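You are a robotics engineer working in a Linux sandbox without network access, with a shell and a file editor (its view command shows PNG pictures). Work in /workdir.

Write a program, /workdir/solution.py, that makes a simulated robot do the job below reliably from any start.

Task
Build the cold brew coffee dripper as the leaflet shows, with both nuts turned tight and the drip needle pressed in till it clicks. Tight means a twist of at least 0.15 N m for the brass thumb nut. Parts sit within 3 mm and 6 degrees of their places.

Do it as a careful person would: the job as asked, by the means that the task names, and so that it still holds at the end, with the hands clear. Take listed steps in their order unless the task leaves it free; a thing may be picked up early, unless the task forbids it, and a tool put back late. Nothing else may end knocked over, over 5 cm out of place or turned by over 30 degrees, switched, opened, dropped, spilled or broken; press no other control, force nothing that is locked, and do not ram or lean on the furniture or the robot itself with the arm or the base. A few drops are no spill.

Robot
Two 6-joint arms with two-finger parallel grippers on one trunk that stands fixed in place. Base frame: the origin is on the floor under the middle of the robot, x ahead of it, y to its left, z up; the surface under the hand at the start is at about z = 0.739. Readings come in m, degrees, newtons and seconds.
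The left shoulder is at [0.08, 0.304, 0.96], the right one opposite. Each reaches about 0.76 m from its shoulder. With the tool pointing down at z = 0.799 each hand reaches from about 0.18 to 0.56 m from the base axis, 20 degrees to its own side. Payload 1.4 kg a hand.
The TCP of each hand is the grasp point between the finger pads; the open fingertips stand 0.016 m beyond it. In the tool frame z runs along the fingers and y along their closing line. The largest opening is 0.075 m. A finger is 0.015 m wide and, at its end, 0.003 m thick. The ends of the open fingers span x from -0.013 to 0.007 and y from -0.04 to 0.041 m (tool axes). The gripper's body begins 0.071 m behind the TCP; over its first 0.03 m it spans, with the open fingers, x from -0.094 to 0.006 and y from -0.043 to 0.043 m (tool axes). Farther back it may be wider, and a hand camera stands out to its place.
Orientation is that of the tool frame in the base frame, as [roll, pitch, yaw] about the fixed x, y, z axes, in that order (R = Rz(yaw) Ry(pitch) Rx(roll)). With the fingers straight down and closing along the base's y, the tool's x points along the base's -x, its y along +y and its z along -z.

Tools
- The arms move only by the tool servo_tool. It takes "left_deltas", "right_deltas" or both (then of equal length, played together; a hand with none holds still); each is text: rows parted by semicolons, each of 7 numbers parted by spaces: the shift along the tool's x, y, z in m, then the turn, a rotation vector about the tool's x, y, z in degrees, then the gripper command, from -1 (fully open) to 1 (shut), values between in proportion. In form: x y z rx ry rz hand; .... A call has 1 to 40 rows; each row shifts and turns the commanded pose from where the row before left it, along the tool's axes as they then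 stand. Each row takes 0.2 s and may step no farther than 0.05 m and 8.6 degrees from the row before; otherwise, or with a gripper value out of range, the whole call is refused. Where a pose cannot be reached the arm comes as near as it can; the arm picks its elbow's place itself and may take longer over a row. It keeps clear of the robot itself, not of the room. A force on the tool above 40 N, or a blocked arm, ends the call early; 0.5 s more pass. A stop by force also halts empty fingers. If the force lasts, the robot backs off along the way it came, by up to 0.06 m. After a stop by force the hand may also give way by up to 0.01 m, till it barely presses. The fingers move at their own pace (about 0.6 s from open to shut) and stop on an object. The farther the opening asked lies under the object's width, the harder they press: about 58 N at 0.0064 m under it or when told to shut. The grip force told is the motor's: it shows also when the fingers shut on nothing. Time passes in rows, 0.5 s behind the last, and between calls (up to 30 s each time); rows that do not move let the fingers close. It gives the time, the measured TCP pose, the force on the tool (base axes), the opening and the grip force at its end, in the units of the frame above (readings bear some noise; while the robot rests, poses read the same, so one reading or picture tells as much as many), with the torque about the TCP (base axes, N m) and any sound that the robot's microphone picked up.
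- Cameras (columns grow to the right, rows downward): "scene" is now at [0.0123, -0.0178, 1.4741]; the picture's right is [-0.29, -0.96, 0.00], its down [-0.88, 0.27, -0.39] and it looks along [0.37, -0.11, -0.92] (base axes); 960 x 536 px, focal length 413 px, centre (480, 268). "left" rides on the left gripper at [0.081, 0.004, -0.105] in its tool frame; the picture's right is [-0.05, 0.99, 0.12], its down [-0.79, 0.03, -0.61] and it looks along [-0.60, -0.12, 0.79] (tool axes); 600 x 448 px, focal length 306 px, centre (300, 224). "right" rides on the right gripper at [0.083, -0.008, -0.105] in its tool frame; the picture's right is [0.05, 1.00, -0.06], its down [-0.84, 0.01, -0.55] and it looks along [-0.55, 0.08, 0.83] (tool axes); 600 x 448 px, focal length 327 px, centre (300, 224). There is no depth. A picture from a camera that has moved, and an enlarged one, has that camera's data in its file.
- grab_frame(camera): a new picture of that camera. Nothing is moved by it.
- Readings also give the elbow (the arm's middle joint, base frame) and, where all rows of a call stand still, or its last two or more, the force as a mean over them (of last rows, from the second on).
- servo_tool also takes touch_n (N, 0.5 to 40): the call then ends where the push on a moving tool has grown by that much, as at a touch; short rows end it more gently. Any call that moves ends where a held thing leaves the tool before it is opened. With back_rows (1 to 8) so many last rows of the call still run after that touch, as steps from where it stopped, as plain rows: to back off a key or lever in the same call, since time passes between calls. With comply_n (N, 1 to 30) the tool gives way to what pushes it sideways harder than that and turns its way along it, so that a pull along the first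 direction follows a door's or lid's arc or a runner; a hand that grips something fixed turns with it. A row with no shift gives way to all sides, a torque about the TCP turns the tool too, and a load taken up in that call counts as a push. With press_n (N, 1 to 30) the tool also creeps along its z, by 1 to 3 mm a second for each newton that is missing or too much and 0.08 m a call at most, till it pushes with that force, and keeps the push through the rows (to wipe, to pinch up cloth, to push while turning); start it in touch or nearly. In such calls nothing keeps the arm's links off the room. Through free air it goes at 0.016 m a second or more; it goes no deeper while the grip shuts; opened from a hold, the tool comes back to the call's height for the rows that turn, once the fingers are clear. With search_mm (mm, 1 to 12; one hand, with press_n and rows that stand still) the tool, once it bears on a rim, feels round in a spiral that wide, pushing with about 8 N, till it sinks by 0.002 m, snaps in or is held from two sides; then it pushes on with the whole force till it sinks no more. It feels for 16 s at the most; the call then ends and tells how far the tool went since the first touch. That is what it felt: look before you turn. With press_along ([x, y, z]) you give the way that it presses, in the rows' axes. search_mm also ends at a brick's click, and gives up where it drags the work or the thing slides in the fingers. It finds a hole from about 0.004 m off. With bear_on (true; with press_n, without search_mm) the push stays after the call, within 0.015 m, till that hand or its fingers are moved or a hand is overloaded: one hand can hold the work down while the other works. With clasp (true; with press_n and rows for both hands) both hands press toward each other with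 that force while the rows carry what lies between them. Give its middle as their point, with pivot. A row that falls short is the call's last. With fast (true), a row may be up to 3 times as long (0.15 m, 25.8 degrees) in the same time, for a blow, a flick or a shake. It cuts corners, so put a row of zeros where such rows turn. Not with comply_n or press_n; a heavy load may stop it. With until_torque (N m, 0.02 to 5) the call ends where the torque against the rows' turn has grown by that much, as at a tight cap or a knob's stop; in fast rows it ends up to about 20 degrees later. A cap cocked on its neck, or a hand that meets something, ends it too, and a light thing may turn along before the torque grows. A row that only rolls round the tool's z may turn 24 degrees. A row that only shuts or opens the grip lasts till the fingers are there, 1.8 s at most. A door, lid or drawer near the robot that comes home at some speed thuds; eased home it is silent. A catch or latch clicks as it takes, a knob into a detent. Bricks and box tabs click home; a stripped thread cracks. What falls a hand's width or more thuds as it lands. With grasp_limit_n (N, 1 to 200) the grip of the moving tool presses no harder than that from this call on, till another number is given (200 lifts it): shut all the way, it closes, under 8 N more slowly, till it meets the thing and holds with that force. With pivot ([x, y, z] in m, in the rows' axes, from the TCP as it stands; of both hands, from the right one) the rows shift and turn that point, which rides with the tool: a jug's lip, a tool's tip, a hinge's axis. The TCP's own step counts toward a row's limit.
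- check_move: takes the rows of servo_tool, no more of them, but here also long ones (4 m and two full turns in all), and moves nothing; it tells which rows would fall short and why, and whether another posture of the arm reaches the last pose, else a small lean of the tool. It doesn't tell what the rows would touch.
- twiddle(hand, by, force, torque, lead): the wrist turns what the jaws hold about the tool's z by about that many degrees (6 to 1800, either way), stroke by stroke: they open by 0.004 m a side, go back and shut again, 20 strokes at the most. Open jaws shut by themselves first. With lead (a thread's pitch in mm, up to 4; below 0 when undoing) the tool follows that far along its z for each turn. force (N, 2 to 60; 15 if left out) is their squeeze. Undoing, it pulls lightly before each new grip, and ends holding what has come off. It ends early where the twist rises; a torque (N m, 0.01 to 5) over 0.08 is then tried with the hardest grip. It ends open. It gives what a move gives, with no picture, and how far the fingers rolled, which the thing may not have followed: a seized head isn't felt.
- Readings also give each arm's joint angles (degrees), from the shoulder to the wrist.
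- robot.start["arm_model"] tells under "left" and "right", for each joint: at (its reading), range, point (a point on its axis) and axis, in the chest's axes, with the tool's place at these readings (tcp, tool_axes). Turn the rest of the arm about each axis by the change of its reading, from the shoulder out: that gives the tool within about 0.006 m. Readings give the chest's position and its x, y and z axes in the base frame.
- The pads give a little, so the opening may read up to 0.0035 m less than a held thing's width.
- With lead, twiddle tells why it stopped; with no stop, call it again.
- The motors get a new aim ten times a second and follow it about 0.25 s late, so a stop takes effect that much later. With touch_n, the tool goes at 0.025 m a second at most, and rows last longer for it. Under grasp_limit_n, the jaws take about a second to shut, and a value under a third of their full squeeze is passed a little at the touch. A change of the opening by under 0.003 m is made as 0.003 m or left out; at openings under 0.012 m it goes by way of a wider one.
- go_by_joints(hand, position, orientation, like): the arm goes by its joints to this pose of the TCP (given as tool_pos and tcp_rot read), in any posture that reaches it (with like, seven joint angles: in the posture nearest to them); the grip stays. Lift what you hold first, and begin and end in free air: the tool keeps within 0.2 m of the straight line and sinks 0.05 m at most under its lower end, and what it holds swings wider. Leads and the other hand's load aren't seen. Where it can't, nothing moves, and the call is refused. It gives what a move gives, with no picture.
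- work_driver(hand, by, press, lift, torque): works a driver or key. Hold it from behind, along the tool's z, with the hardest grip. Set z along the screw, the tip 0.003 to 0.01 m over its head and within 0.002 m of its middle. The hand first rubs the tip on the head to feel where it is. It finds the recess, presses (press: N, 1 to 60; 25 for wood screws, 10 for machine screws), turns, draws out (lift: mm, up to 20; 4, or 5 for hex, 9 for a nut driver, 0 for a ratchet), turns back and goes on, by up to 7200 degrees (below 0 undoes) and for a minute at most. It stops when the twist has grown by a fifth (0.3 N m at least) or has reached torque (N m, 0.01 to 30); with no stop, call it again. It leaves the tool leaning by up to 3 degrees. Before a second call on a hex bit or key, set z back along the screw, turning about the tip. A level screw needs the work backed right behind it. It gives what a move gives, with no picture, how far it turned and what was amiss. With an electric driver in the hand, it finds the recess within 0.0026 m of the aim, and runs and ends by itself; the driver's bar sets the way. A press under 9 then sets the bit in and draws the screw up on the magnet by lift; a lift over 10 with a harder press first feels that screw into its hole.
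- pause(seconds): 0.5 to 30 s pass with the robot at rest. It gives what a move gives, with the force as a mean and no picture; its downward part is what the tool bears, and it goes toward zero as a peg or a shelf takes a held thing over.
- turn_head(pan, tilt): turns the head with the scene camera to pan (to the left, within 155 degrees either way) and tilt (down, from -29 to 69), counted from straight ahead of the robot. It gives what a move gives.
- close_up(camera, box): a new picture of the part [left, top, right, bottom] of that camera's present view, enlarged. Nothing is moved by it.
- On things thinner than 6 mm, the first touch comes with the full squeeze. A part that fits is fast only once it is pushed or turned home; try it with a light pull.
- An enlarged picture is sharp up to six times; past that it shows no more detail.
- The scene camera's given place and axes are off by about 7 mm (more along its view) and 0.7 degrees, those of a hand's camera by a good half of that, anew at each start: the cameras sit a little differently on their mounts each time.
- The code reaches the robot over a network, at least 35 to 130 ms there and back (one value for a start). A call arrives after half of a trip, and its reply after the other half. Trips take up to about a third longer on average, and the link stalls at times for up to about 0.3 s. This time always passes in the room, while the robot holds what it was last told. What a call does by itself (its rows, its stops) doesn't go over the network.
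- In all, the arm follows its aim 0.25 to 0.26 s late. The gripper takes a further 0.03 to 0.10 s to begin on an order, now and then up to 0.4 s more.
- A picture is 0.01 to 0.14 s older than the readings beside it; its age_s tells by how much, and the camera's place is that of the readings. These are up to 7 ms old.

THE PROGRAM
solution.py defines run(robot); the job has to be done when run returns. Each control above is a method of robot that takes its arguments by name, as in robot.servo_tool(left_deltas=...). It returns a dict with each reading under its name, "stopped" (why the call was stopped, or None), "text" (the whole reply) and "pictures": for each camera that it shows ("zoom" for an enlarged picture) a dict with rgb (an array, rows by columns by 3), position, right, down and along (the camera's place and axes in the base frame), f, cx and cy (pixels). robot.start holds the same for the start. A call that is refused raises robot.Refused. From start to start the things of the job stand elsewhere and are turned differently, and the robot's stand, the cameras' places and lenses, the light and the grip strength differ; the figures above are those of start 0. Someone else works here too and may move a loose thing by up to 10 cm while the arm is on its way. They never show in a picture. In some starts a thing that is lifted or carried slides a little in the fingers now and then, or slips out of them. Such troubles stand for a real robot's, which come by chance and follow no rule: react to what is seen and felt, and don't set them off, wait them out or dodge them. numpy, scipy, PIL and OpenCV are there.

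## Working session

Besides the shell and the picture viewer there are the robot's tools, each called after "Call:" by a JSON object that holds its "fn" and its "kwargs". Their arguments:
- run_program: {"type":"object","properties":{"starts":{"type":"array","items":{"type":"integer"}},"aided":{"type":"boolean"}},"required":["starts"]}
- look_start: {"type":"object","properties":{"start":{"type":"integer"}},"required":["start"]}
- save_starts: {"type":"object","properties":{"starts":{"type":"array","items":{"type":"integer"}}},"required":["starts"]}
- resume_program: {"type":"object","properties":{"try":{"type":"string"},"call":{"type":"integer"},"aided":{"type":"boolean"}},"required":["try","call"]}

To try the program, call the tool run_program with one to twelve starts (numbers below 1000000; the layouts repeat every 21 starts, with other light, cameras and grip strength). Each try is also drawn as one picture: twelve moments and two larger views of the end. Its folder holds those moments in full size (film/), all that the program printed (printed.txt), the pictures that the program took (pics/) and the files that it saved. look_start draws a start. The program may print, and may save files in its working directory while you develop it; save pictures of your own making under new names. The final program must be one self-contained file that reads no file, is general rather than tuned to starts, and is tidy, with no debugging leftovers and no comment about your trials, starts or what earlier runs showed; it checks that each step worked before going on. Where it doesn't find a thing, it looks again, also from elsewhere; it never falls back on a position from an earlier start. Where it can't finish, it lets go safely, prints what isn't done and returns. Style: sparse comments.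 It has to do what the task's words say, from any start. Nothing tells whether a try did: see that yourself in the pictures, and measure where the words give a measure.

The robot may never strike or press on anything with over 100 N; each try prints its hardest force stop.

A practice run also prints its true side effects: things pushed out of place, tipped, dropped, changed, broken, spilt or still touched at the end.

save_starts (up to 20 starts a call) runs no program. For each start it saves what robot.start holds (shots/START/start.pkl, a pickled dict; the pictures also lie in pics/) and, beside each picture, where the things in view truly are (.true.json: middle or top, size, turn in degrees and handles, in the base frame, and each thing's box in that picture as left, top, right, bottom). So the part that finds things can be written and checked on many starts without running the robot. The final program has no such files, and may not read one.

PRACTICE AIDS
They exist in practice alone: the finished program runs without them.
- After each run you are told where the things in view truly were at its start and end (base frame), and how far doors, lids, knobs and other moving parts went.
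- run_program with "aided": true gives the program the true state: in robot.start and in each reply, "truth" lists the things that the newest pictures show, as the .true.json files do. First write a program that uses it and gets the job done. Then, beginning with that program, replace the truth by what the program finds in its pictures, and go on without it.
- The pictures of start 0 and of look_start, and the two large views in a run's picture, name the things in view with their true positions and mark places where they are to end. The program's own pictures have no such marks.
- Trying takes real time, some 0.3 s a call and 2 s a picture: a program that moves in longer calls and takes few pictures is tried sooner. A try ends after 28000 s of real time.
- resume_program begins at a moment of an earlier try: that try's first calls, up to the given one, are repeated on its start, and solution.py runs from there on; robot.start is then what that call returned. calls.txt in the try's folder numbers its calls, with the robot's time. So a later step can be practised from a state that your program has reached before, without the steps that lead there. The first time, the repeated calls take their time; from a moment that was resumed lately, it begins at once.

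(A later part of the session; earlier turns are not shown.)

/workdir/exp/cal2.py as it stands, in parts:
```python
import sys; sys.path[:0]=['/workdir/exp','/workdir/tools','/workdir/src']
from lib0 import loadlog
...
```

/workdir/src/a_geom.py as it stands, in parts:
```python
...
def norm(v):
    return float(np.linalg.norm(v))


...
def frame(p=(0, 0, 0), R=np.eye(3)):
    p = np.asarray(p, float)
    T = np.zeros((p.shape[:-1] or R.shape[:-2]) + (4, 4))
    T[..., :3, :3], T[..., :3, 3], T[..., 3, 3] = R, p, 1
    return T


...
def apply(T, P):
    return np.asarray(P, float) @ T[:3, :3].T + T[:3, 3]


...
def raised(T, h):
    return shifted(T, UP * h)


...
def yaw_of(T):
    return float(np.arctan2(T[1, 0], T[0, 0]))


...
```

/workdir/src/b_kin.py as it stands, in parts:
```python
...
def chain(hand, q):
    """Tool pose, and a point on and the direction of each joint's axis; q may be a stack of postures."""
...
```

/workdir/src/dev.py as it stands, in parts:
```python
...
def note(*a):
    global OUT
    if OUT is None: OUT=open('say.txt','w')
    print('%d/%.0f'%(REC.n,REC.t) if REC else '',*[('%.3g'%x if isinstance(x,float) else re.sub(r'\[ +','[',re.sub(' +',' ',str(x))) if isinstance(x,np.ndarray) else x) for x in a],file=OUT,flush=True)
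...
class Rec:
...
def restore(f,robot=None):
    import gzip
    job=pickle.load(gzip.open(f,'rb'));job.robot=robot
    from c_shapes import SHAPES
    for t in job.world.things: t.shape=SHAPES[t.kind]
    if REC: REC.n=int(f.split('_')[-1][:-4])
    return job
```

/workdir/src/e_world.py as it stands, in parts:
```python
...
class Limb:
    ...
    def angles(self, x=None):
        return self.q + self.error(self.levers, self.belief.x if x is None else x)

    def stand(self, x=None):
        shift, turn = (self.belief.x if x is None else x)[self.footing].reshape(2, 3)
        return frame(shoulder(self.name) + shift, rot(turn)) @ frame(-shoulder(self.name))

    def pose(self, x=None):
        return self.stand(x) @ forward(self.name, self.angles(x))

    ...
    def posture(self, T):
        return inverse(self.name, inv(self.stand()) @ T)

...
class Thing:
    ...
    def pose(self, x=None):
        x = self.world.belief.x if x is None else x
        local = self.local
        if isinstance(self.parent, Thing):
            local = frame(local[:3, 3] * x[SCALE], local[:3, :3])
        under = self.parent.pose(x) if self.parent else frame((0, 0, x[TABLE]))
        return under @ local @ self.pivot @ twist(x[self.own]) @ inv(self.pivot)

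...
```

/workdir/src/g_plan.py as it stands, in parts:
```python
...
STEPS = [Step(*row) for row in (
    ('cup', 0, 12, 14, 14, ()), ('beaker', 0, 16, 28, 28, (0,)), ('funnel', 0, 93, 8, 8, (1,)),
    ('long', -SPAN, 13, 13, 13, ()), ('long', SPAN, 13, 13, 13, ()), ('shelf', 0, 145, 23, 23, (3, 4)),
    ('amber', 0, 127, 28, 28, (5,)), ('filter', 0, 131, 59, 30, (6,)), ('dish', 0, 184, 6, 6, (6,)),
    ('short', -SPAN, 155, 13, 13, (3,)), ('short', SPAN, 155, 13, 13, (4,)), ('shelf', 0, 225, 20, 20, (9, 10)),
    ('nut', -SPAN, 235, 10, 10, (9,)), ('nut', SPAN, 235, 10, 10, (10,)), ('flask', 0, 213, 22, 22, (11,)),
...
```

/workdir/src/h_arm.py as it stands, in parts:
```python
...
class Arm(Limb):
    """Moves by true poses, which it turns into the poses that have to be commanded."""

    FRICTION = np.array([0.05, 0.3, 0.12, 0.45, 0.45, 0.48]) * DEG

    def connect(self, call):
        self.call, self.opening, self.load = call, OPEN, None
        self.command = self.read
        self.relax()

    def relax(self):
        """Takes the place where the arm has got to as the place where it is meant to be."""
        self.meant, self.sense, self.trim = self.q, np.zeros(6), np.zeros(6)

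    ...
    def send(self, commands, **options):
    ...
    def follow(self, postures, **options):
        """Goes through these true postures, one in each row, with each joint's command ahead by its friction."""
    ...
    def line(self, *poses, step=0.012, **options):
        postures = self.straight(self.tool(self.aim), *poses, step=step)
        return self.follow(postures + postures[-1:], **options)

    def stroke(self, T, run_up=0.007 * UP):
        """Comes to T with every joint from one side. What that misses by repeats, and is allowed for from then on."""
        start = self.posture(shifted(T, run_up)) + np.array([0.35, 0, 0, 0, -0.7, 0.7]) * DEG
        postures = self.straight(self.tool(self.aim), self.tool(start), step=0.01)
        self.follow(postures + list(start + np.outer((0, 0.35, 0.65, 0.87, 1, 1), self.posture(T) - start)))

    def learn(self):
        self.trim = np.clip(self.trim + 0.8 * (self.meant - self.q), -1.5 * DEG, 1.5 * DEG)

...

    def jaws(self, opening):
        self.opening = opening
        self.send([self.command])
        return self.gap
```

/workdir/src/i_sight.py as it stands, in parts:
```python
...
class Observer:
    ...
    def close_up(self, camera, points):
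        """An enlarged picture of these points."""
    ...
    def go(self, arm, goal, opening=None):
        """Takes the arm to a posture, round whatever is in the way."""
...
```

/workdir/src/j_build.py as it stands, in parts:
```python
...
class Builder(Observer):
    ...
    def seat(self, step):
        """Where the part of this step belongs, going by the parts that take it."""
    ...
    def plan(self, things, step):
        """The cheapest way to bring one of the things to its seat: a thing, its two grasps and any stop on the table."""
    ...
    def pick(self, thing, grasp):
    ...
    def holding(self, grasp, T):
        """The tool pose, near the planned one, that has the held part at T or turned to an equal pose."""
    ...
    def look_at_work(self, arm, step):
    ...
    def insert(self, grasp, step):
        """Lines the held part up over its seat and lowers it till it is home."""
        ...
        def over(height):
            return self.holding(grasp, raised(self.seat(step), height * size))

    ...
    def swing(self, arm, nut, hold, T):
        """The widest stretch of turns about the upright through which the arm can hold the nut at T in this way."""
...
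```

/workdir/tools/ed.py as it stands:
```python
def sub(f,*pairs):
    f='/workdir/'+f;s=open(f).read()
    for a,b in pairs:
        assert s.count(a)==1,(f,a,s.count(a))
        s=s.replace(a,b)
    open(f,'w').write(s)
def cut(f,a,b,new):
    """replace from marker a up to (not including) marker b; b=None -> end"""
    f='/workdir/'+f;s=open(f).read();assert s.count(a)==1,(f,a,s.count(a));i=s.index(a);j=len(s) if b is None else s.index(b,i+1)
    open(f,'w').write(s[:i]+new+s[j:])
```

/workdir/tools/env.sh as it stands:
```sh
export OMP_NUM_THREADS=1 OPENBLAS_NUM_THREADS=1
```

Call:
{"fn": "run_program", "kwargs": {"starts": [0,2], "aided": true}}

```text
start 0: the program ran to its end; ended at 110 s after 41 calls; force stops 0; side effects: none; picture: runs/022_start0/film.png
truly, at the start (base frame, m): dripper base middle [0.34, -0.094, 0.751], turned 158.0 degrees; long post middle [0.594, 0.16, 0.817], turned 37.0 degrees; short post middle [0.621, 0.126, 0.799], turned -153.0 degrees; long post middle [0.568, 0.194, 0.817], turned 132.0 degrees; short post middle [0.647, 0.091, 0.799], turned -153.0 degrees; dripper shelf middle [0.404, -0.267, 0.759], turned 22.0 degrees; dripper shelf middle [0.417, -0.369, 0.759], turned 7.0 degrees; cork cup middle [0.363, 0.232, 0.754], turned 92.0 degrees; coffee beaker middle [0.513, -0.195, 0.778], turned -154.0 degrees; beaker funnel middle [0.596, -0.047, 0.749], turned 152.0 degrees; amber grounds glass middle [0.333, 0.144, 0.768], turned -126.0 degrees; steel filter middle [0.245, -0.319, 0.762], turned -57.0 degrees; shower dish middle [0.278, -0.606, 0.747], turned -30.0 degrees; blue water flask middle [0.511, -0.013, 0.775], turned -23.0 degrees; flask lid middle [0.289, 0.312, 0.746],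 turned 169.0 degrees; brass thumb nut middle [0.389, -0.533, 0.746], turned 91.0 degrees
truly, at the end (base frame, m): dripper base middle [0.34, -0.094, 0.751], turned 158.0 degrees; long post middle [0.594, 0.16, 0.817], turned 37.0 degrees; short post middle [0.621, 0.126, 0.799], turned -153.0 degrees; long post middle [0.568, 0.194, 0.817], turned 132.0 degrees; short post middle [0.647, 0.091, 0.799], turned -153.0 degrees; dripper shelf middle [0.404, -0.267, 0.759], turned 22.0 degrees; dripper shelf middle [0.417, -0.369, 0.759], turned 7.0 degrees; cork cup middle [0.363, 0.232, 0.754], turned 92.0 degrees; coffee beaker middle [0.513, -0.195, 0.778], turned -154.0 degrees; beaker funnel middle [0.596, -0.047, 0.749], turned 152.0 degrees; amber grounds glass middle [0.333, 0.144, 0.768], turned -126.0 degrees; steel filter middle [0.245, -0.319, 0.762], turned -57.0 degrees; shower dish middle [0.278, -0.606, 0.747], turned -30.0 degrees; blue water flask middle [0.511, -0.013, 0.775], turned -23.0 degrees; flask lid middle [0.289, 0.312, 0.746], turned 169.0 degrees; brass thumb nut middle [0.585, -0.47, 0.746], turned -154.0 degrees

start 2: the program ran to its end; ended at 109 s after 41 calls; force stops 0; side effects: none; picture: runs/022_start2/film.png
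truly, at the start (base frame, m): dripper base middle [0.36, 0.052, 0.757], turned -87.0 degrees; long post middle [0.605, 0.218, 0.829], turned 86.0 degrees; short post middle [0.608, 0.171, 0.809], turned -4.0 degrees; long post middle [0.601, 0.265, 0.829], turned -90.0 degrees; short post middle [0.612, 0.124, 0.809], turned 6.0 degrees; dripper shelf middle [0.358, -0.154, 0.766], turned -166.0 degrees; dripper shelf middle [0.379, -0.271, 0.766], turned -161.0 degrees; cork cup middle [0.558, -0.26, 0.76], turned -155.0 degrees; coffee beaker middle [0.438, 0.294, 0.787], turned 84.0 degrees; beaker funnel middle [0.558, -0.421, 0.755], turned -98.0 degrees; amber grounds glass middle [0.333, 0.206, 0.776], turned -107.0 degrees; steel filter middle [0.551, 0.413, 0.769], turned -80.0 degrees; shower dish middle [0.537, 0.046, 0.753], turned 113.0 degrees; blue water flask middle [0.516, -0.147, 0.783], turned -97.0 degrees; flask lid middle [0.327, 0.409, 0.752], turned -162.0 degrees; brass thumb nut middle [0.407, -0.47, 0.752], turned -122.0 degrees
truly, at the end (base frame, m): dripper base middle [0.36, 0.052, 0.757], turned -87.0 degrees; long post middle [0.605, 0.218, 0.829], turned 86.0 degrees; short post middle [0.608, 0.171, 0.809], turned -4.0 degrees; long post middle [0.601, 0.265, 0.829], turned -90.0 degrees; short post middle [0.612, 0.124, 0.809], turned 6.0 degrees; dripper shelf middle [0.358, -0.154, 0.766], turned -166.0 degrees; dripper shelf middle [0.379, -0.271, 0.766], turned -161.0 degrees; cork cup middle [0.558, -0.26, 0.76], turned -155.0 degrees; coffee beaker middle [0.438, 0.294, 0.787], turned 84.0 degrees; beaker funnel middle [0.558, -0.421, 0.755], turned -98.0 degrees; amber grounds glass middle [0.333, 0.206, 0.776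], turned -107.0 degrees; steel filter middle [0.551, 0.413, 0.769], turned -80.0 degrees; shower dish middle [0.537, 0.046, 0.753], turned 113.0 degrees; blue water flask middle [0.516, -0.147, 0.783], turned -97.0 degrees; flask lid middle [0.327, 0.409, 0.752], turned -162.0 degrees; brass thumb nut middle [0.407, -0.47, 0.752], turned -122.0 degrees
```

```bash
cd /workdir && cat runs/022_start*/say.txt | cut -c1-170
```

```text
30/18 [0.05 0.39 0.2 0.46 -0.17 0.13] [-0.43 2.23 1.43 0.25 -0.19 0.07] [1.1 0.7 5.4] [-0.05 -0.03 0.09 -0.06 -0.11 -0.05]
31/21 [0.04 0.65 0.44 0.91 -0.45 0.23] [-0.31 5.51 4.36 1.22 -0.13 0.04] [4.7 -1.3 12.1] [-0.04 0.06 0.14 -0.1 -0.12 -0.06]
32/23 [-0.18 1.05 0.62 1.62 -0.62 0.36] [-0.2 6.37 3.08 -0.1 -0.18 0.04] [-1.1 1. 17.3] [0.18 0.13 0.34 -0.28 -0.33 -0.08]
33/26 [0.04 1.19 0.41 3.49 -0.65 0.24] [-0.22 6.75 4.16 0.6 -0.18 0.01] [1.7 -0.3 16.8] [-0.04 -0.01 0.56 -0.15 -0.3 0.04]
34/28 [0.08 0.96 0.81 4.91 -0.63 0.3 ] [0.09 6.31 3.76 0.52 -0.06 0.01] [0.8 -0.6 15.7] [-0.08 0.21 0.15 0.43 -0.32 -0.01]
35/30 [-0.05 1.11 0.49 -0.11 -0.74 0.33] [-0.37 7.9 4.75 0.52 -0.2 0.08] [2. 0.1 20.1] [0.05 0.07 0.47 -0.55 -0.21 -0.04]
36/33 [-0.08 1.18 0.4 -1.89 -0.76 0.27] [0.38 7.2 3. -0.58 0.05 -0.01] [-3.2 0.4 20.7] [0.08 0. 0.56 -0.76 -0.19 0.02]
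37/35 [0.05 1.16 0.46 1.76 -0.76 0.23] [-0.67 7.55 5.18 1.04 -0.29 0.1 ] [4.2 -0.1 18. ] [-0.05 0.02 0.5 -0.42 -0.19 0.05]
38/38 [-0.09 1.15 0.43 1.79 1.05 0.28] [0.09 7.39 4.17 0.34 0.02 0.05] [0.4 -0.3 19.1] [0.09 0.02 0.53 -0.45 -0. 0.01]
39/40 [0.02 1.02 0.73 1.4 2.23 0.17] [0.2 6.35 2.88 -0.26 0.11 0.03] [-2. 0.5 17.6] [-0.02 0.16 0.23 -0.06 0.82 0.12]
40/42 [-0.01 1.21 0.33 1.95 -2.45 0.3 ] [-0.81 7.68 5.31 1.11 -0.48 0.07] [4.4 0. 18.2] [0.01 -0.03 0.63 -0.6 -0.5 -0.01]
41/45 [-0.24 1.08 0.56 1.68 -3.66 0.61] [-0.92 6.23 2.92 -0.18 -0.52 0.03] [-0.7 2.5 17.1] [0.24 0.1 0.4 -0.33 -1.29 -0.32]
42/47 [-0.16 1.28 0.28 1.96 -0.16 0.64] [-0.18 7.16 5. 1.1 -0.09 0.07] [3.7 -1.1 16.8] [0.16 -0.1 0.68 -0.62 -0.79 -0.35]
43/50 [-0.03 1.35 0.11 2.16 -0.17 0.61] [0.15 7.67 4.96 0.84 -0.06 0.05] [2.4 -1.4 18.8] [0.43 -0.17 0.85 -0.82 -0.78 -0.32]
44/52 [-0.13 1.06 0.61 1.62 -0.99 0.5 ] [-0.75 6.63 3.23 -0.09 -0.4 0.15] [-0.4 2.3 18. ] [-0.27 0.12 0.35 -0.28 0.04 -0.22]
45/54 [0.07 0.04 0.24 0.13 -0.22 0.32] [-0.11 -0.9 -2.59 -1.7 -0.03 0.02] [-6.6 3.3 1.3] [-0.07 -0.04 -0.24 -0.13 0.22 -0.32]
50/72 [0.04 0.35 0.41 -0.1 -0.02 -0.03] [-0.08 3.27 1.53 -0.15 -0.03 -0.02] [-0.4 0.1 7.4] [-0.04 0.07 -0.1 0.14 0.01 0.03]
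51/75 [0.11 0.49 1.01 -0.38 -0.03 -0. ] [0.09 4.75 0.71 -1.72 0.03 -0.02] [-7.2 -0.3 13.5] [-0.11 0.34 -0.4 0.46 0.01 0.01]
52/77 [0.06 1.15 0.92 0.14 -0.04 0.05] [-0.21 8.46 3.65 -0.63 -0. 0.01] [-2.7 0.4 19.6] [-0.06 0.23 0.1 -0.02 -0. -0.04]
53/80 [0.03 1. 1.22 1.6 0.06 0.08] [-0.11 8.3 3.57 -0.62 -0.05 0.01] [-2.7 0.2 19.2] [-0.03 0.38 -0.2 0.52 -0.1 -0.07]
54/82 [0.17 1.03 1.15 3.34 -0.05 0.04] [-0.48 8.19 4.01 -0.1 -0.18 0.05] [-0.7 1. 18. ] [-0.17 0.35 -0.13 0.78 0.01 -0.03]
55/84 [0.13 1.17 0.85 -1.71 -0.03 0.08] [-0.02 9.31 4.82 0.11 0.08 0.01] [0.5 0.1 20.1] [-0.13 0.2 0.17 -0.17 -0.01 -0.07]
56/87 [0.1 1.04 1.09 -3.82 -0.03 0.11] [-0.16 8.31 2.49 -1.77 -0.06 0.04] [-7.1 0.3 21.4] [-0.1 0.34 -0.07 -0.06 -0.01 -0.1 ]
57/89 [0.14 1.19 0.81 0.21 -0.14 0.07] [-0.59 9.61 5.55 0.68 -0.17 0.06] [3.1 1.3 19.7] [-0.14 0.18 0.21 -0.09 0.09 -0.06]
58/92 [0.05 1.12 0.98 0.02 1.44 -0.04] [0.21 9.91 5.71 0.7 0.13 0.07] [3. -0.2 20.3] [-0.05 0.26 0.04 0.1 0.51 0.05]
59/94 [0.18 1.13 0.91 0.08 2.74 -0.06] [1.04 9.62 5.36 0.48 0.47 -0.03] [2.3 -2. 20.1] [-0.18 0.24 0.11 0.04 1.22 0.07]
60/96 [0.03 1.25 0.72 0.33 -1.43 0.08] [-0.7 9.45 5.7 0.92 -0.3 0.07] [4. 1.5 18.9] [-0.03 0.12 0.3 -0.21 -0.61 -0.07]
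61/99 [-0.11 1.15 0.89 0.15 -2.53 0.12] [-1.32 8.2 3.33 -0.82 -0.47 0.09] [-3.5 2.7 19.4] [0.11 0.23 0.13 -0.03 -1.52 -0.11]
62/101 [-0.03 1.26 0.62 0.42 0.69 0.24] [0.04 7.86 3.07 -0.89 0.11 -0.02] [-3.9 -0.1 18.8] [0.03 0.11 0.4 -0.3 -0.74 -0.23]
63/104 [0.23 1.08 1.05 -0.03 0.58 0.18] [-0.21 7.88 3.13 -0.84 -0.06 0.06] [-3.7 0.5 18.7] [0.17 0.29 -0.03 0.15 -0.62 -0.17]
64/106 [-0.02 1.32 0.6 0.39 -0.21 0.23] [-0.73 10.18 5.88 0.76 -0.2 0.03] [3.1 1.5 20.8] [-0.38 0.05 0.42 -0.27 0.16 -0.22]
65/109 [0.15 -0.06 0.36 -0.2 -0.25 0.25] [0.06 1.13 0.63 0.08 -0. 0.01] [0.2 -0.1 2.3] [-0.15 0.06 -0.36 0.2 0.25 -0.25]
30/18 [0.13 0.36 0.44 0.04 0.04 -0.04] [-0.51 0.78 -1.61 -1.93 -0.16 0.1 ] [-7.2 4. 5.3] [-0.13 0.05 -0.14 0.09 0.01 0.03]
31/21 [0.09 0.85 0.38 0.47 0.08 -0. ] [-0.45 5.4 3.53 0.72 -0.12 0.03] [3.2 -0.2 10.9] [-0.09 -0.04 0.23 -0.19 -0. -0.01]
32/23 [-0.01 1.53 0.22 1.18 0.23 -0.01] [-0.33 9.1 5.55 0.85 -0.08 0. ] [3.5 -0.6 19.1] [0.01 -0.19 0.8 -0.72 -0.1 -0.02]
33/26 [0. 1.27 0.74 2.32 0.17 -0.04] [0.24 8.1 4.49 0.38 0.06 0.02] [0.9 -0.8 17.6] [-0. 0.07 0.28 0.14 -0.04 0.01]
34/28 [0.11 1.44 0.33 4.55 0.07 -0.04] [-0.14 8.15 5.55 1.37 -0.04 -0. ] [5. -1.6 15.9] [-0.11 -0.1 0.69 -0.09 0.06 0.02]
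35/30 [0.01 1.42 0.38 -0.87 0.23 -0.03] [-0.01 8.17 3.36 -0.74 0.06 0.01] [-3.3 1.3 19.9] [-0.01 -0.08 0.64 -0.67 -0.09 0. ]
36/33 [0.06 1.3 0.6 -2.97 0.12 -0.08] [0.05 9.14 4.71 0.02 0.03 0.02] [0.1 -0.1 20.7] [-0.06 0.04 0.42 -0.57 0.02 0.06]
37/35 [-0.08 1.46 0.38 0.98 0.13 -0.04] [0.17 8.28 5.18 0.9 0.02 -0.04] [3.3 -1.7 17.1] [0.08 -0.12 0.64 -0.52 0. 0.02]
38/38 [0.08 1.18 0.85 0.54 1.56 -0.01] [0. 7.08 2.64 -0.91 0.11 0.01] [-3.9 1.5 17.7] [-0.08 0.16 0.17 -0.08 0.58 -0.01]
39/40 [0.2 1.32 0.61 0.79 2.72 -0.13] [1.16 9.53 5.86 0.96 0.54 -0.06] [2.7 -3.5 19.8] [-0.2 0.02 0.41 -0.33 1.42 0.1 ]
40/42 [0.04 1.26 0.72 0.67 -1.46 -0.07] [-0.18 6.63 2.52 -0.81 -0.14 0. ] [-3.3 1.6 16.5] [-0.04 0.08 0.3 -0.21 -0.41 0.04]
41/45 [-0.05 1.2 0.86 0.54 -2.83 0.01] [-1.54 7.32 3.83 0.09 -0.62 0.1 ] [1.4 2.9 16.4] [0.05 0.14 0.16 -0.08 -1.03 -0.04]
42/47 [-0.15 1.18 0.86 0.53 0.79 0.11] [-0.17 7.32 2.74 -0.94 -0.03 0.04] [-3.8 1.9 18.3] [0.15 0.17 0.16 -0.07 -0.65 -0.14]
43/49 [0.07 1.27 0.67 0.72 0.68 0.1 ] [0.46 9.13 5.72 1.01 0.18 -0.02] [3.5 -2.3 18.8] [0.33 0.07 0.35 -0.26 -0.54 -0.13]
44/52 [-0.16 1.34 0.59 0.78 0.08 0.13] [-0.81 8.72 4.88 0.45 -0.2 0.04] [1.9 1.1 18.9] [-0.24 -0. 0.43 -0.32 0.06 -0.15]
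45/54 [0.14 0.15 -0.02 0.05 -0.2 0.06] [0.19 1.05 1.35 0.76 0.08 0.01] [3. -1.5 1. ] [-0.14 -0.15 0.02 -0.05 0.2 -0.06]
50/72 [0.01 0.52 0.17 0.59 -0.17 0.12] [0.44 4.45 3.56 0.94 0.11 0.01] [3.7 -1.5 10.3] [-0.01 -0.17 0.12 -0.06 0.07 -0.09]
51/74 [-0.01 0.6 0.66 0.89 -0.11 0.08] [0.31 4.2 1.49 -0.53 0.06 -0.1 ] [-3. -0.6 12.8] [0.01 0.1 -0.07 0.17 -0.09 -0.01]
52/76 [0.02 1.29 0.4 2.22 -0.24 0.09] [0.28 7.66 4.6 0.56 0.01 -0.03] [1. -0.9 20. ] [-0.02 -0.13 0.58 -0.45 -0.09 0.02]
53/79 [0.02 1.14 0.62 3.64 -0.16 0.11] [-0.08 6.96 4.23 0.53 -0.02 -0.01] [1.2 0. 18.1] [-0.02 0.02 0.36 0.13 -0.17 0.01]
54/81 [0. 1.14 0.37 5.48 -0.08 0.13] [0.11 7.12 5.45 1.44 0.05 -0. ] [5. -0.9 16.5] [-0. 0.02 0.6 0.28 -0.26 -0.01]
55/83 [0.05 0.96 0.97 -0.22 -0.23 0.17] [0.2 7.51 3.63 -0.19 0.01 -0.02] [-1.9 -0.3 21.2] [-0.05 0.2 0.01 -0.01 -0.11 -0.05]
56/86 [0.02 1.06 0.81 -1.96 -0.31 0.19] [-0. 6.73 2.03 -1.14 -0.05 -0.01] [-5.8 0.7 21.2] [-0.02 0.1 0.17 -0.27 -0.02 -0.08]
57/88 [-0.06 1.2 0.41 2.2 -0.12 0.17] [0.67 8.02 5.19 0.81 0.21 -0.06] [2.4 -2. 20.5] [0.06 -0.03 0.57 -0.43 -0.21 -0.05]
58/90 [-0.02 1.15 0.5 1.96 1.56 0.14] [0.58 7.89 5.26 0.91 0.23 -0.01] [2.9 -1.7 19.9] [0.02 0.01 0.48 -0.19 0.11 -0.02]
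59/93 [0.06 0.88 1.18 1.27 3.12 0.06] [0.71 7.37 4.38 0.43 0.36 0.02] [0.9 -1.6 19.4] [-0.06 0.28 -0.2 0.5 0.55 0.05]
60/95 [-0.08 1.05 0.85 1.66 -1.56 0.1 ] [-0.05 7.11 4.32 0.53 -0.06 -0.05] [1.2 -0.2 18.5] [0.08 0.11 0.12 0.1 -0.78 0.02]
61/98 [-0.22 0.95 0.91 1.67 -2.69 0.33] [-0.67 7.13 3.77 0.06 -0.38 -0.04] [-0.4 1.4 19.6] [0.22 0.22 0.07 0.09 -1.65 -0.22]
62/100 [-0.14 1.19 0.56 1.91 0.62 0.35] [0.19 7.55 4.89 0.75 0.07 0.06] [2.4 -0.6 19.3] [0.14 -0.02 0.42 -0.15 -0.96 -0.23]
63/102 [-0.05 1.05 0.68 1.94 0.62 0.36] [0.15 7.97 4.95 0.66 0.02 0.04] [1.8 -0.5 20.6] [0.45 0.12 0.3 -0.17 -0.96 -0.24]
64/105 [-0.1 1.28 0.26 2.27 -0.11 0.21] [-0.18 8.14 5.45 0.97 -0.06 0.1 ] [3.3 0.2 20.5] [-0.3 -0.11 0.72 -0.5 -0.22 -0.1 ]
65/107 [0.13 0.25 -0.05 -0. 0.06 0.16] [-0.16 2.2 2.01 0.71 -0.08 0.05] [2.7 0.1 4.5] [-0.13 -0.25 0.05 0. -0.06 -0.16]
```

```bash
cd /workdir && . tools/env.sh
python - <<'E'
import sys; sys.path.insert(0,'/workdir/tools')
from ed import *
sub('src/h_arm.py',
("""    FRICTION = np.array([0.05, 0.3, 0.12, 0.45, 0.45, 0.48]) * DEG
""","""    FRICTION = np.array([0.05, 0.3, 0.12, 0.45, 0.45, 0.48]) * DEG
    STIFFNESS = np.array([400, 400, 400, 10, 10, 10])
"""),
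("""    def jaws(self, opening):
        self.opening = opening
        self.send([self.command])
        return self.gap
""","""    def jaws(self, opening, squeeze=200):
        self.opening = opening
        self.send([self.command], grasp_limit_n=squeeze)
        return self.gap

    def press(self, point, more):
        \"\"\"Adds so many newtons to the straight downward push at a point, by winding up the soft joints.\"\"\"
        _, points, axes = chain(self.name, self.angles())
        self.trim = self.trim - more * np.cross(axes, point - apply(self.stand(), points))[:, 2] / self.STIFFNESS
        self.follow([self.aim] * 3)

    @property
    def twisting(self):
        \"\"\"The clockwise torque that the wrist puts on what it holds, by how far it lags beyond its friction.\"\"\"
        axes = chain(self.name, self.q)[2][4:, 2]
        return -axes @ ((self.meant + self.trim - self.q) * self.STIFFNESS)[4:] / (axes @ axes)
"""))
E
cat > solution.py <<'E'
import sys; sys.path.insert(0,'/workdir/src')
from j_build import *
import dev, traceback
def run(robot):
  dev.LIMIT=900
  try:
    job=dev.restore('/workdir/runs/020_start2/state_331.pkl',dev.Rec(robot));w=job.world;step=STEPS[12]
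    nut,taking,leaving,spot=job.plan(w.all('nut'),step);arm=taking.arm
    job.pick(nut,taking)
    hold=inv(leaving.part)@leaving.tool;A=job.swing(arm,nut,hold,raised(job.seat(step),.005))
    tool=frame(job.seat(step)[:3,3],rz(A[0]))@hold;g=leaving._replace(tool=tool)
    job.go(arm,arm.posture(raised(tool,leaving.rise)))
    size=MM*w.scale;over=lambda h:job.holding(g,raised(job.seat(step),h*size));off=lambda:(nut.position-job.seat(step)[:3,3])/size
    def tr():
        job.close_up(arm.name,nut.corners)
        return [(t['centre'],t['foot_top_z'],t['yaw'],t.get('tilt')) for t in dev.REC.truth if 'nut' in t['name']]
    job.look_at_work(arm,step);arm.line(over(20))
    for k in range(4):
        arm.stroke(over(14));job.look_at_work(arm,step);note('lined',off())
        if norm(off()[:2])<.8: break
        arm.learn()
    arm.line(over(11),over(5.5),step=.0016);note('down',off(),arm.force)
    z=off()[2];hand=inv(nut.pose())@arm.pose();hand=frame(R=rz(yaw_of(nut.pose())-A[0]))@hand
    at=lambda a,z: frame(job.seat(step)[:3,3]+UP*z*size,rz(a))@hand
    for s in range(26):
        r=arm.line(*[at(a,z-.7) for a in np.linspace(A[0],A[-1],22)[1:]]);tw=arm.twisting
        note('turned',s,off(),arm.force,arm.torque,'tw %.2f'%tw,tr() if s<3 or s%2==0 else '')
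        arm.relax();arm.follow([arm.aim]);arm.jaws(.036)
        T=[t for t in dev.REC.truth if 'nut' in t['name']]
        z=max(0,(T[0]['foot_top_z'][0]-.9837)/size)
        arm.line(*[at(a,z) for a in np.linspace(A[-1],A[0],22)[1:]]);note('gap',arm.jaws(0,12),off(),dev.REC.last[arm.name+'_grip_force'])
        if tw>.13: break
    for sq in (12,20,30):
        arm.jaws(0,sq)
        for k in range(8):
            A=A[0:1]-2.5*DEG;arm.line(at(A[0],z));note('sq',sq,'tw %.2f'%arm.twisting,arm.torque,yaw_of(arm.read)/DEG)
            if arm.twisting>.55: break
        note(tr())
    arm.relax();arm.follow([arm.aim]);arm.jaws(.036)
  except Exception: note(traceback.format_exc())
E
python -c "import solution"
```

```text
(no output)
```

Call:
{"fn": "resume_program", "kwargs": {"try": "020_start2", "call": 331, "aided": true}}

```text
start 2: the program did not end by itself; ended at 746 s after 126 calls; force stops 0; side effects: ct nut0 is still touched; picture: runs/023_start2/film.png
truly, at the start (base frame, m): dripper base middle [0.36, 0.052, 0.757], turned -87.0 degrees; long post middle [0.605, 0.218, 0.829], turned 86.0 degrees; short post middle [0.608, 0.171, 0.809], turned -4.0 degrees; long post middle [0.601, 0.265, 0.829], turned -90.0 degrees; short post middle [0.612, 0.124, 0.809], turned 6.0 degrees; dripper shelf middle [0.358, -0.154, 0.766], turned -166.0 degrees; dripper shelf middle [0.379, -0.271, 0.766], turned -161.0 degrees; cork cup middle [0.558, -0.26, 0.76], turned -155.0 degrees; coffee beaker middle [0.438, 0.294, 0.787], turned 84.0 degrees; beaker funnel middle [0.558, -0.421, 0.755], turned -98.0 degrees; amber grounds glass middle [0.333, 0.206, 0.776], turned -107.0 degrees; steel filter middle [0.551, 0.413, 0.769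], turned -80.0 degrees; shower dish middle [0.537, 0.046, 0.753], turned 113.0 degrees; blue water flask middle [0.516, -0.147, 0.783], turned -97.0 degrees; flask lid middle [0.327, 0.409, 0.752], turned -162.0 degrees; brass thumb nut middle [0.407, -0.47, 0.752], turned -122.0 degrees
truly, at the end (base frame, m): dripper base middle [0.36, 0.052, 0.757], turned -87.0 degrees; long post middle [0.361, 0.125, 0.837], turned 91.0 degrees; short post middle [0.363, -0.023, 0.948], turned -97.0 degrees; long post middle [0.363, -0.022, 0.836], turned 178.0 degrees; short post middle [0.368, 0.125, 0.949], turned -2.0 degrees; dripper shelf middle [0.367, 0.05, 0.98], turned -93.0 degrees; dripper shelf middle [0.364, 0.052, 0.897], turned -90.0 degrees; cork cup middle [0.36, 0.052, 0.772], turned -110.0 degrees; coffee beaker middle [0.359, 0.052, 0.803], turned 45.0 degrees; beaker funnel middle [0.359, 0.053, 0.85], turned -35.0 degrees; amber grounds glass middle [0.364, 0.052, 0.906], turned 155.0 degrees; steel filter middle [0.364, 0.052, 0.903], turned -135.0 degrees; shower dish middle [0.365, 0.051, 0.941], turned 114.0 degrees; blue water flask middle [0.516, -0.147, 0.783], turned -97.0 degrees; flask lid middle [0.327, 0.409, 0.752], turned -162.0 degrees; brass thumb nut middle [0.363, -0.023, 0.992], turned -84.0 degrees
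```

```bash
cd /workdir && grep -v sight runs/023_start*/say.txt | cut -c1-190
```

```text
331/458 plan nut 3.31 right lean 16 spot False
336/468    settle [-1.02 -1.04 0.95] 0.291 [0. 0. 0. 0. 0. 0.]
337/470    settle [-0.53 0.45 0.13] 0.342 [-0.02 0.19 -0.03 -0.04 0.22 -0.16]
338/470  gap 24.3 24.8 [0.13 0.51 -0.19]
346/482 lined [-1.08 0.03 14.46]
349/484 lined [0.62 0.46 13.33]
350/487 down [0.83 -1.18 6.24] [6.1 4.7 6.2]
352/492 turned 0 [-1.45 0.57 5.45] [-5.1 -6.7 -4.2] [0.08 0.05 0.12] tw 0.07 [([0.363, -0.022, 0.998], [0.989, 1.006], -109.0, 0)]
356/501 gap 0.0243 [-0.85 0.77 6.46] 12.7
358/506 turned 1 [0.88 0.8 5.76] [-5.2 -7.2 -0.2] [0.14 0.01 0.1 ] tw 0.03 [([0.364, -0.022, 0.998], [0.989, 1.006], 136.0, 0)]
362/514 gap 0.0241 [-0.83 0.37 5.31] 12.4
364/519 turned 2 [0.42 0.2 4.2 ] [0.1 -2.4 1.6] [-0.02 0.02 0.13] tw 0.05 [([0.364, -0.023, 0.997], [0.989, 1.006], 21.0, 0)]
368/528 gap 0.0246 [-0.31 0.73 5.2 ] 12.6
369/532 turned 3 [0.47 0.57 4.14] [-3.1 -4.8 -0.1] [0.06 0.04 0.11] tw 0.04 
373/541 gap 0.0251 [-0.63 0.93 4.79] 7.9
375/546 turned 4 [0.37 0.47 3.96] [-4.8 -6.5 0.4] [0.08 0.05 0.09] tw 0.01 [([0.363, -0.022, 0.997], [0.988, 1.005], 154.0, 0)]
379/554 gap 0.025 [-0.52 0.98 2.95] 13.7
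380/559 turned 5 [0.3 0.8 2.4] [-4.6 -7.7 0.3] [0.08 -0.01 0.09] tw 0.06 
384/568 gap 0.0247 [-0.27 0.81 2.69] 13.6
386/573 turned 6 [0.54 0.84 2.03] [-1.8 -3.5 0.2] [0.1 -0.04 0.1 ] tw 0.06 [([0.364, -0.022, 0.996], [0.988, 1.004], -74.0, 0)]
390/581 gap 0.0243 [-1.38 1. 3.47] 13.6
391/586 turned 7 [0.87 1.06 2.63] [-4.8 -6.2 0.1] [0.1 0. 0.05] tw 0.04 
395/594 gap 0.0241 [-0.68 1.38 2.3 ] 12.4
397/599 turned 8 [1.2 0.97 1.81] [-4.2 -7.6 0.8] [0.08 0.01 0.08] tw 0.05 [([0.364, -0.022, 0.995], [0.987, 1.004], 58.0, 0)]
401/608 gap 0.0244 [-0.9 1.27 1.83] 13
402/613 turned 9 [0.54 0.8 0.86] [-4.7 -7.1 -0.9] [0.04 -0.01 0.14] tw 0.03 
406/621 gap 0.0248 [-1.1 1.06 0.43] 12.7
408/626 turned 10 [0.04 1.28 0.22] [-4.5 -7. -4.8] [0.11 0.02 0.15] tw 0.02 [([0.364, -0.022, 0.995], [0.987, 1.003], -168.0, 1)]
412/634 gap 0.025 [-0.62 1.55 0.6 ] 13.9
413/639 turned 11 [0.84 0.77 -0.09] [-5.4 -6. -0.3] [0.09 0. 0.09] tw 0.04 
417/647 gap 0.025 [-0.7 1.16 0.35] 13.2
419/652 turned 12 [0.57 1.31 -0.49] [-4.5 -7.5 0.2] [0.1 0.04 0.13] tw 0.01 [([0.364, -0.021, 0.994], [0.986, 1.002], -34.0, 1)]
423/661 gap 0.0247 [-0.53 1.35 -0.21] 13.2
424/666 turned 13 [0.15 1.69 -0.65] [-5.6 -6.5 0. ] [0.09 0. 0.11] tw -0.07 
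428/674 gap 0.0243 [-0.5 0.92 -1.11] 13.5
430/679 turned 14 [0.34 1.04 -1.78] [-1.6 -2.6 0.6] [0.09 0.01 0.11] tw -0.01 [([0.363, -0.022, 0.993], [0.985, 1.002], 99.0, 0)]
434/688 gap 0.0241 [-0.81 2.13 -1.28] 13.1
435/693 turned 15 [0.77 1.19 -1.76] [-5.8 -6.4 0.3] [0.1 -0.03 0.12] tw -0.01 
439/701 gap 0.0244 [-0.6 0.71 -0.87] 12.9
441/706 turned 16 [0.01 1.22 -1.53] [-5.8 -6.1 0.8] [0.12 0.01 0.1 ] tw 0.06 [([0.364, -0.021, 0.993], [0.984, 1.001], -122.0, 0)]
445/714 gap 0.0244 [-0.2 1.51 -1.54] 13.3
446/719 turned 17 [0.5 1.62 -2.42] [-4.7 -6.3 -0.4] [0.11 0.05 0.09] tw -0.01 
450/728 gap 0.0244 [-0.68 1.13 -1.74] 13.3
452/733 turned 18 [0.29 1.13 -2.23] [4.2 3.4 6.9] [0.08 0.02 0.1 ] tw 0.03 [([0.364, -0.022, 0.992], [0.984, 1.0], 22.0, 0)]
456/741 gap 0.0244 [-0.95 0.81 -2.13] 13.3
```

```bash
cd /workdir && cat runs/023_start2/hang.txt | head -20; ls -l --time-style=full-iso runs/023_start2/pics/*.png runs/023_start2/solution.py runs/023_start2/film.png | awk '{print substr($7,1,8),$9}' | sed 's/runs.023_start2.//' | tr '\n' ';'; echo; grep -h checkpoint runs/020_start*/say.txt | cut -c1-70; uptime; ps aux --sort=-%cpu | head -5 | cut -c1-200
```

```text
Current thread 0x00007fccb66b26c0 (most recent call first):
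  File "/workdir/src/dev.py", line 12 in watchdog

Thread 0x00007fcccc2ba780 (most recent call first):
  File "/workdir/src/dev.py", line 27 in call
  File "/workdir/src/i_sight.py", line 18 in call
  File "/workdir/src/h_arm.py", line 50 in send
  File "/workdir/src/h_arm.py", line 70 in follow
  File "/workdir/src/h_arm.py", line 90 in line
  File "solution.py", line 26 in run
  File "<frozen runpy>", line 88 in _run_code
  File "<frozen runpy>", line 203 in _run_module_as_main
00:00:00 film.png;00:00:00 pics/372_zoom.png;00:00:00 pics/374_zoom.png;00:00:00 pics/375_zoom.png;00:00:00 pics/382_zoom.png;00:00:00 pics/383_zoom.png;00:00:00 pics/386_zoom.png;00:00:00 pics/387_zoom.png;00:00:00 pics/390_zoom.png;00:00:00 pics/391_zoom.png;00:00:00 pics/394_zoom.png;00:00:00 pics/400_zoom.png;00:00:00 pics/407_zoom.png;00:00:00 pics/419_zoom.png;00:00:00 pics/431_zoom.png;00:00:00 pics/443_zoom.png;00:00:00 pics/454_zoom.png;00:00:00 pics/466_zoom.png;00:00:00 pics/478_zoom.png;00:00:00 pics/490_zoom.png;00:00:00 pics/501_zoom.png;02:34:39 solution.py;
25/44 == checkpoint 0 s 0.9170 table 0.7505 real 57 [1.29 -0.7 0.21 3.
51/75 == checkpoint 1 s 0.9210 table 0.7431 real 115 [0.84 -0.2 1.73 1
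81/116 == checkpoint 2 s 0.9210 table 0.7418 real 183 [0.84 -0.19 1.79
128/168 == checkpoint 3 s 0.9230 table 0.7411 real 292 [0.9 -0.09 1.58
158/209 == checkpoint 4 s 0.9241 table 0.7411 real 370 [0.99 0.11 1.21
188/247 == checkpoint 5 s 0.9250 table 0.7409 real 446 [1.18 0.09 0.88
215/283 == checkpoint 6 s 0.9251 table 0.7410 real 517 [1.18 0.1 0.87 
241/318 == checkpoint 7 s 0.9253 table 0.7411 real 590 [1.17 0.1 0.85 
267/354 == checkpoint 8 s 0.9258 table 0.7410 real 652 [1.17 0.1 0.85 
290/385 == checkpoint 9 s 0.9256 table 0.7411 real 722 [1.17 0.09 0.85
318/425 == checkpoint 10 s 0.9257 table 0.7409 real 793 [1.18 0.09 0.9
359/475 == checkpoint 11 s 0.9263 table 0.7408 real 905 [1.24 0.16 0.9
388/517 == checkpoint 12 s 0.9263 table 0.7408 real 974 [1.24 0.16 0.9
25/46 == checkpoint 0 s 1.0192 table 0.7462 real 60 [0.93 0.62 0.15 -0
48/75 == checkpoint 1 s 1.0202 table 0.7467 real 108 [0.91 0.67 0.03 0
75/113 == checkpoint 2 s 1.0206 table 0.7457 real 168 [0.68 0.6 0.7 -0
99/146 == checkpoint 3 s 1.0207 table 0.7456 real 229 [0.67 0.62 0.7 -
126/184 == checkpoint 4 s 1.0203 table 0.7456 real 290 [0.71 0.5 0.61 
153/218 == checkpoint 5 s 1.0197 table 0.7453 real 357 [0.69 0.29 0.84
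181/254 == checkpoint 6 s 1.0188 table 0.7460 real 420 [0.69 0.29 0.88
205/292 == checkpoint 7 s 1.0190 table 0.7460 real 490 [0.69 0.35 0.83
232/327 == checkpoint 8 s 1.0187 table 0.7460 real 549 [0.72 0.39 0.76
256/357 == checkpoint 9 s 1.0188 table 0.7459 real 609 [0.71 0.41 0.77
280/388 == checkpoint 10 s 1.0186 table 0.7459 real 680 [0.7 0.38 0.78
306/420 == checkpoint 11 s 1.0183 table 0.7460 real 747 [0.68 0.24 0.7
331/458 == checkpoint 12 s 1.0184 table 0.7463 real 815 [0.68 0.24 0.7
 02:51:33 up 11:26,  0 users,  load average: 0.09, 0.04, 0.00
USER       PID %CPU %MEM    VSZ   RSS TTY      STAT START   TIME COMMAND
root         1  0.2  0.3  65520 13504 ?        S<Ll Jan04   1:33 /process_api --firecracker-init --addr 0.0.0.0:2024 --max-ws-buffer-size 32768 --block-local-connections --log-vsock-port 5002 --contro
root      5108  0.1  0.0      0     0 ?        I    02:21   0:03 [kdamond.0]
root      5318  0.0  0.0      0     0 ?        R    02:50   0:00 [kworker/1:2-events]
```

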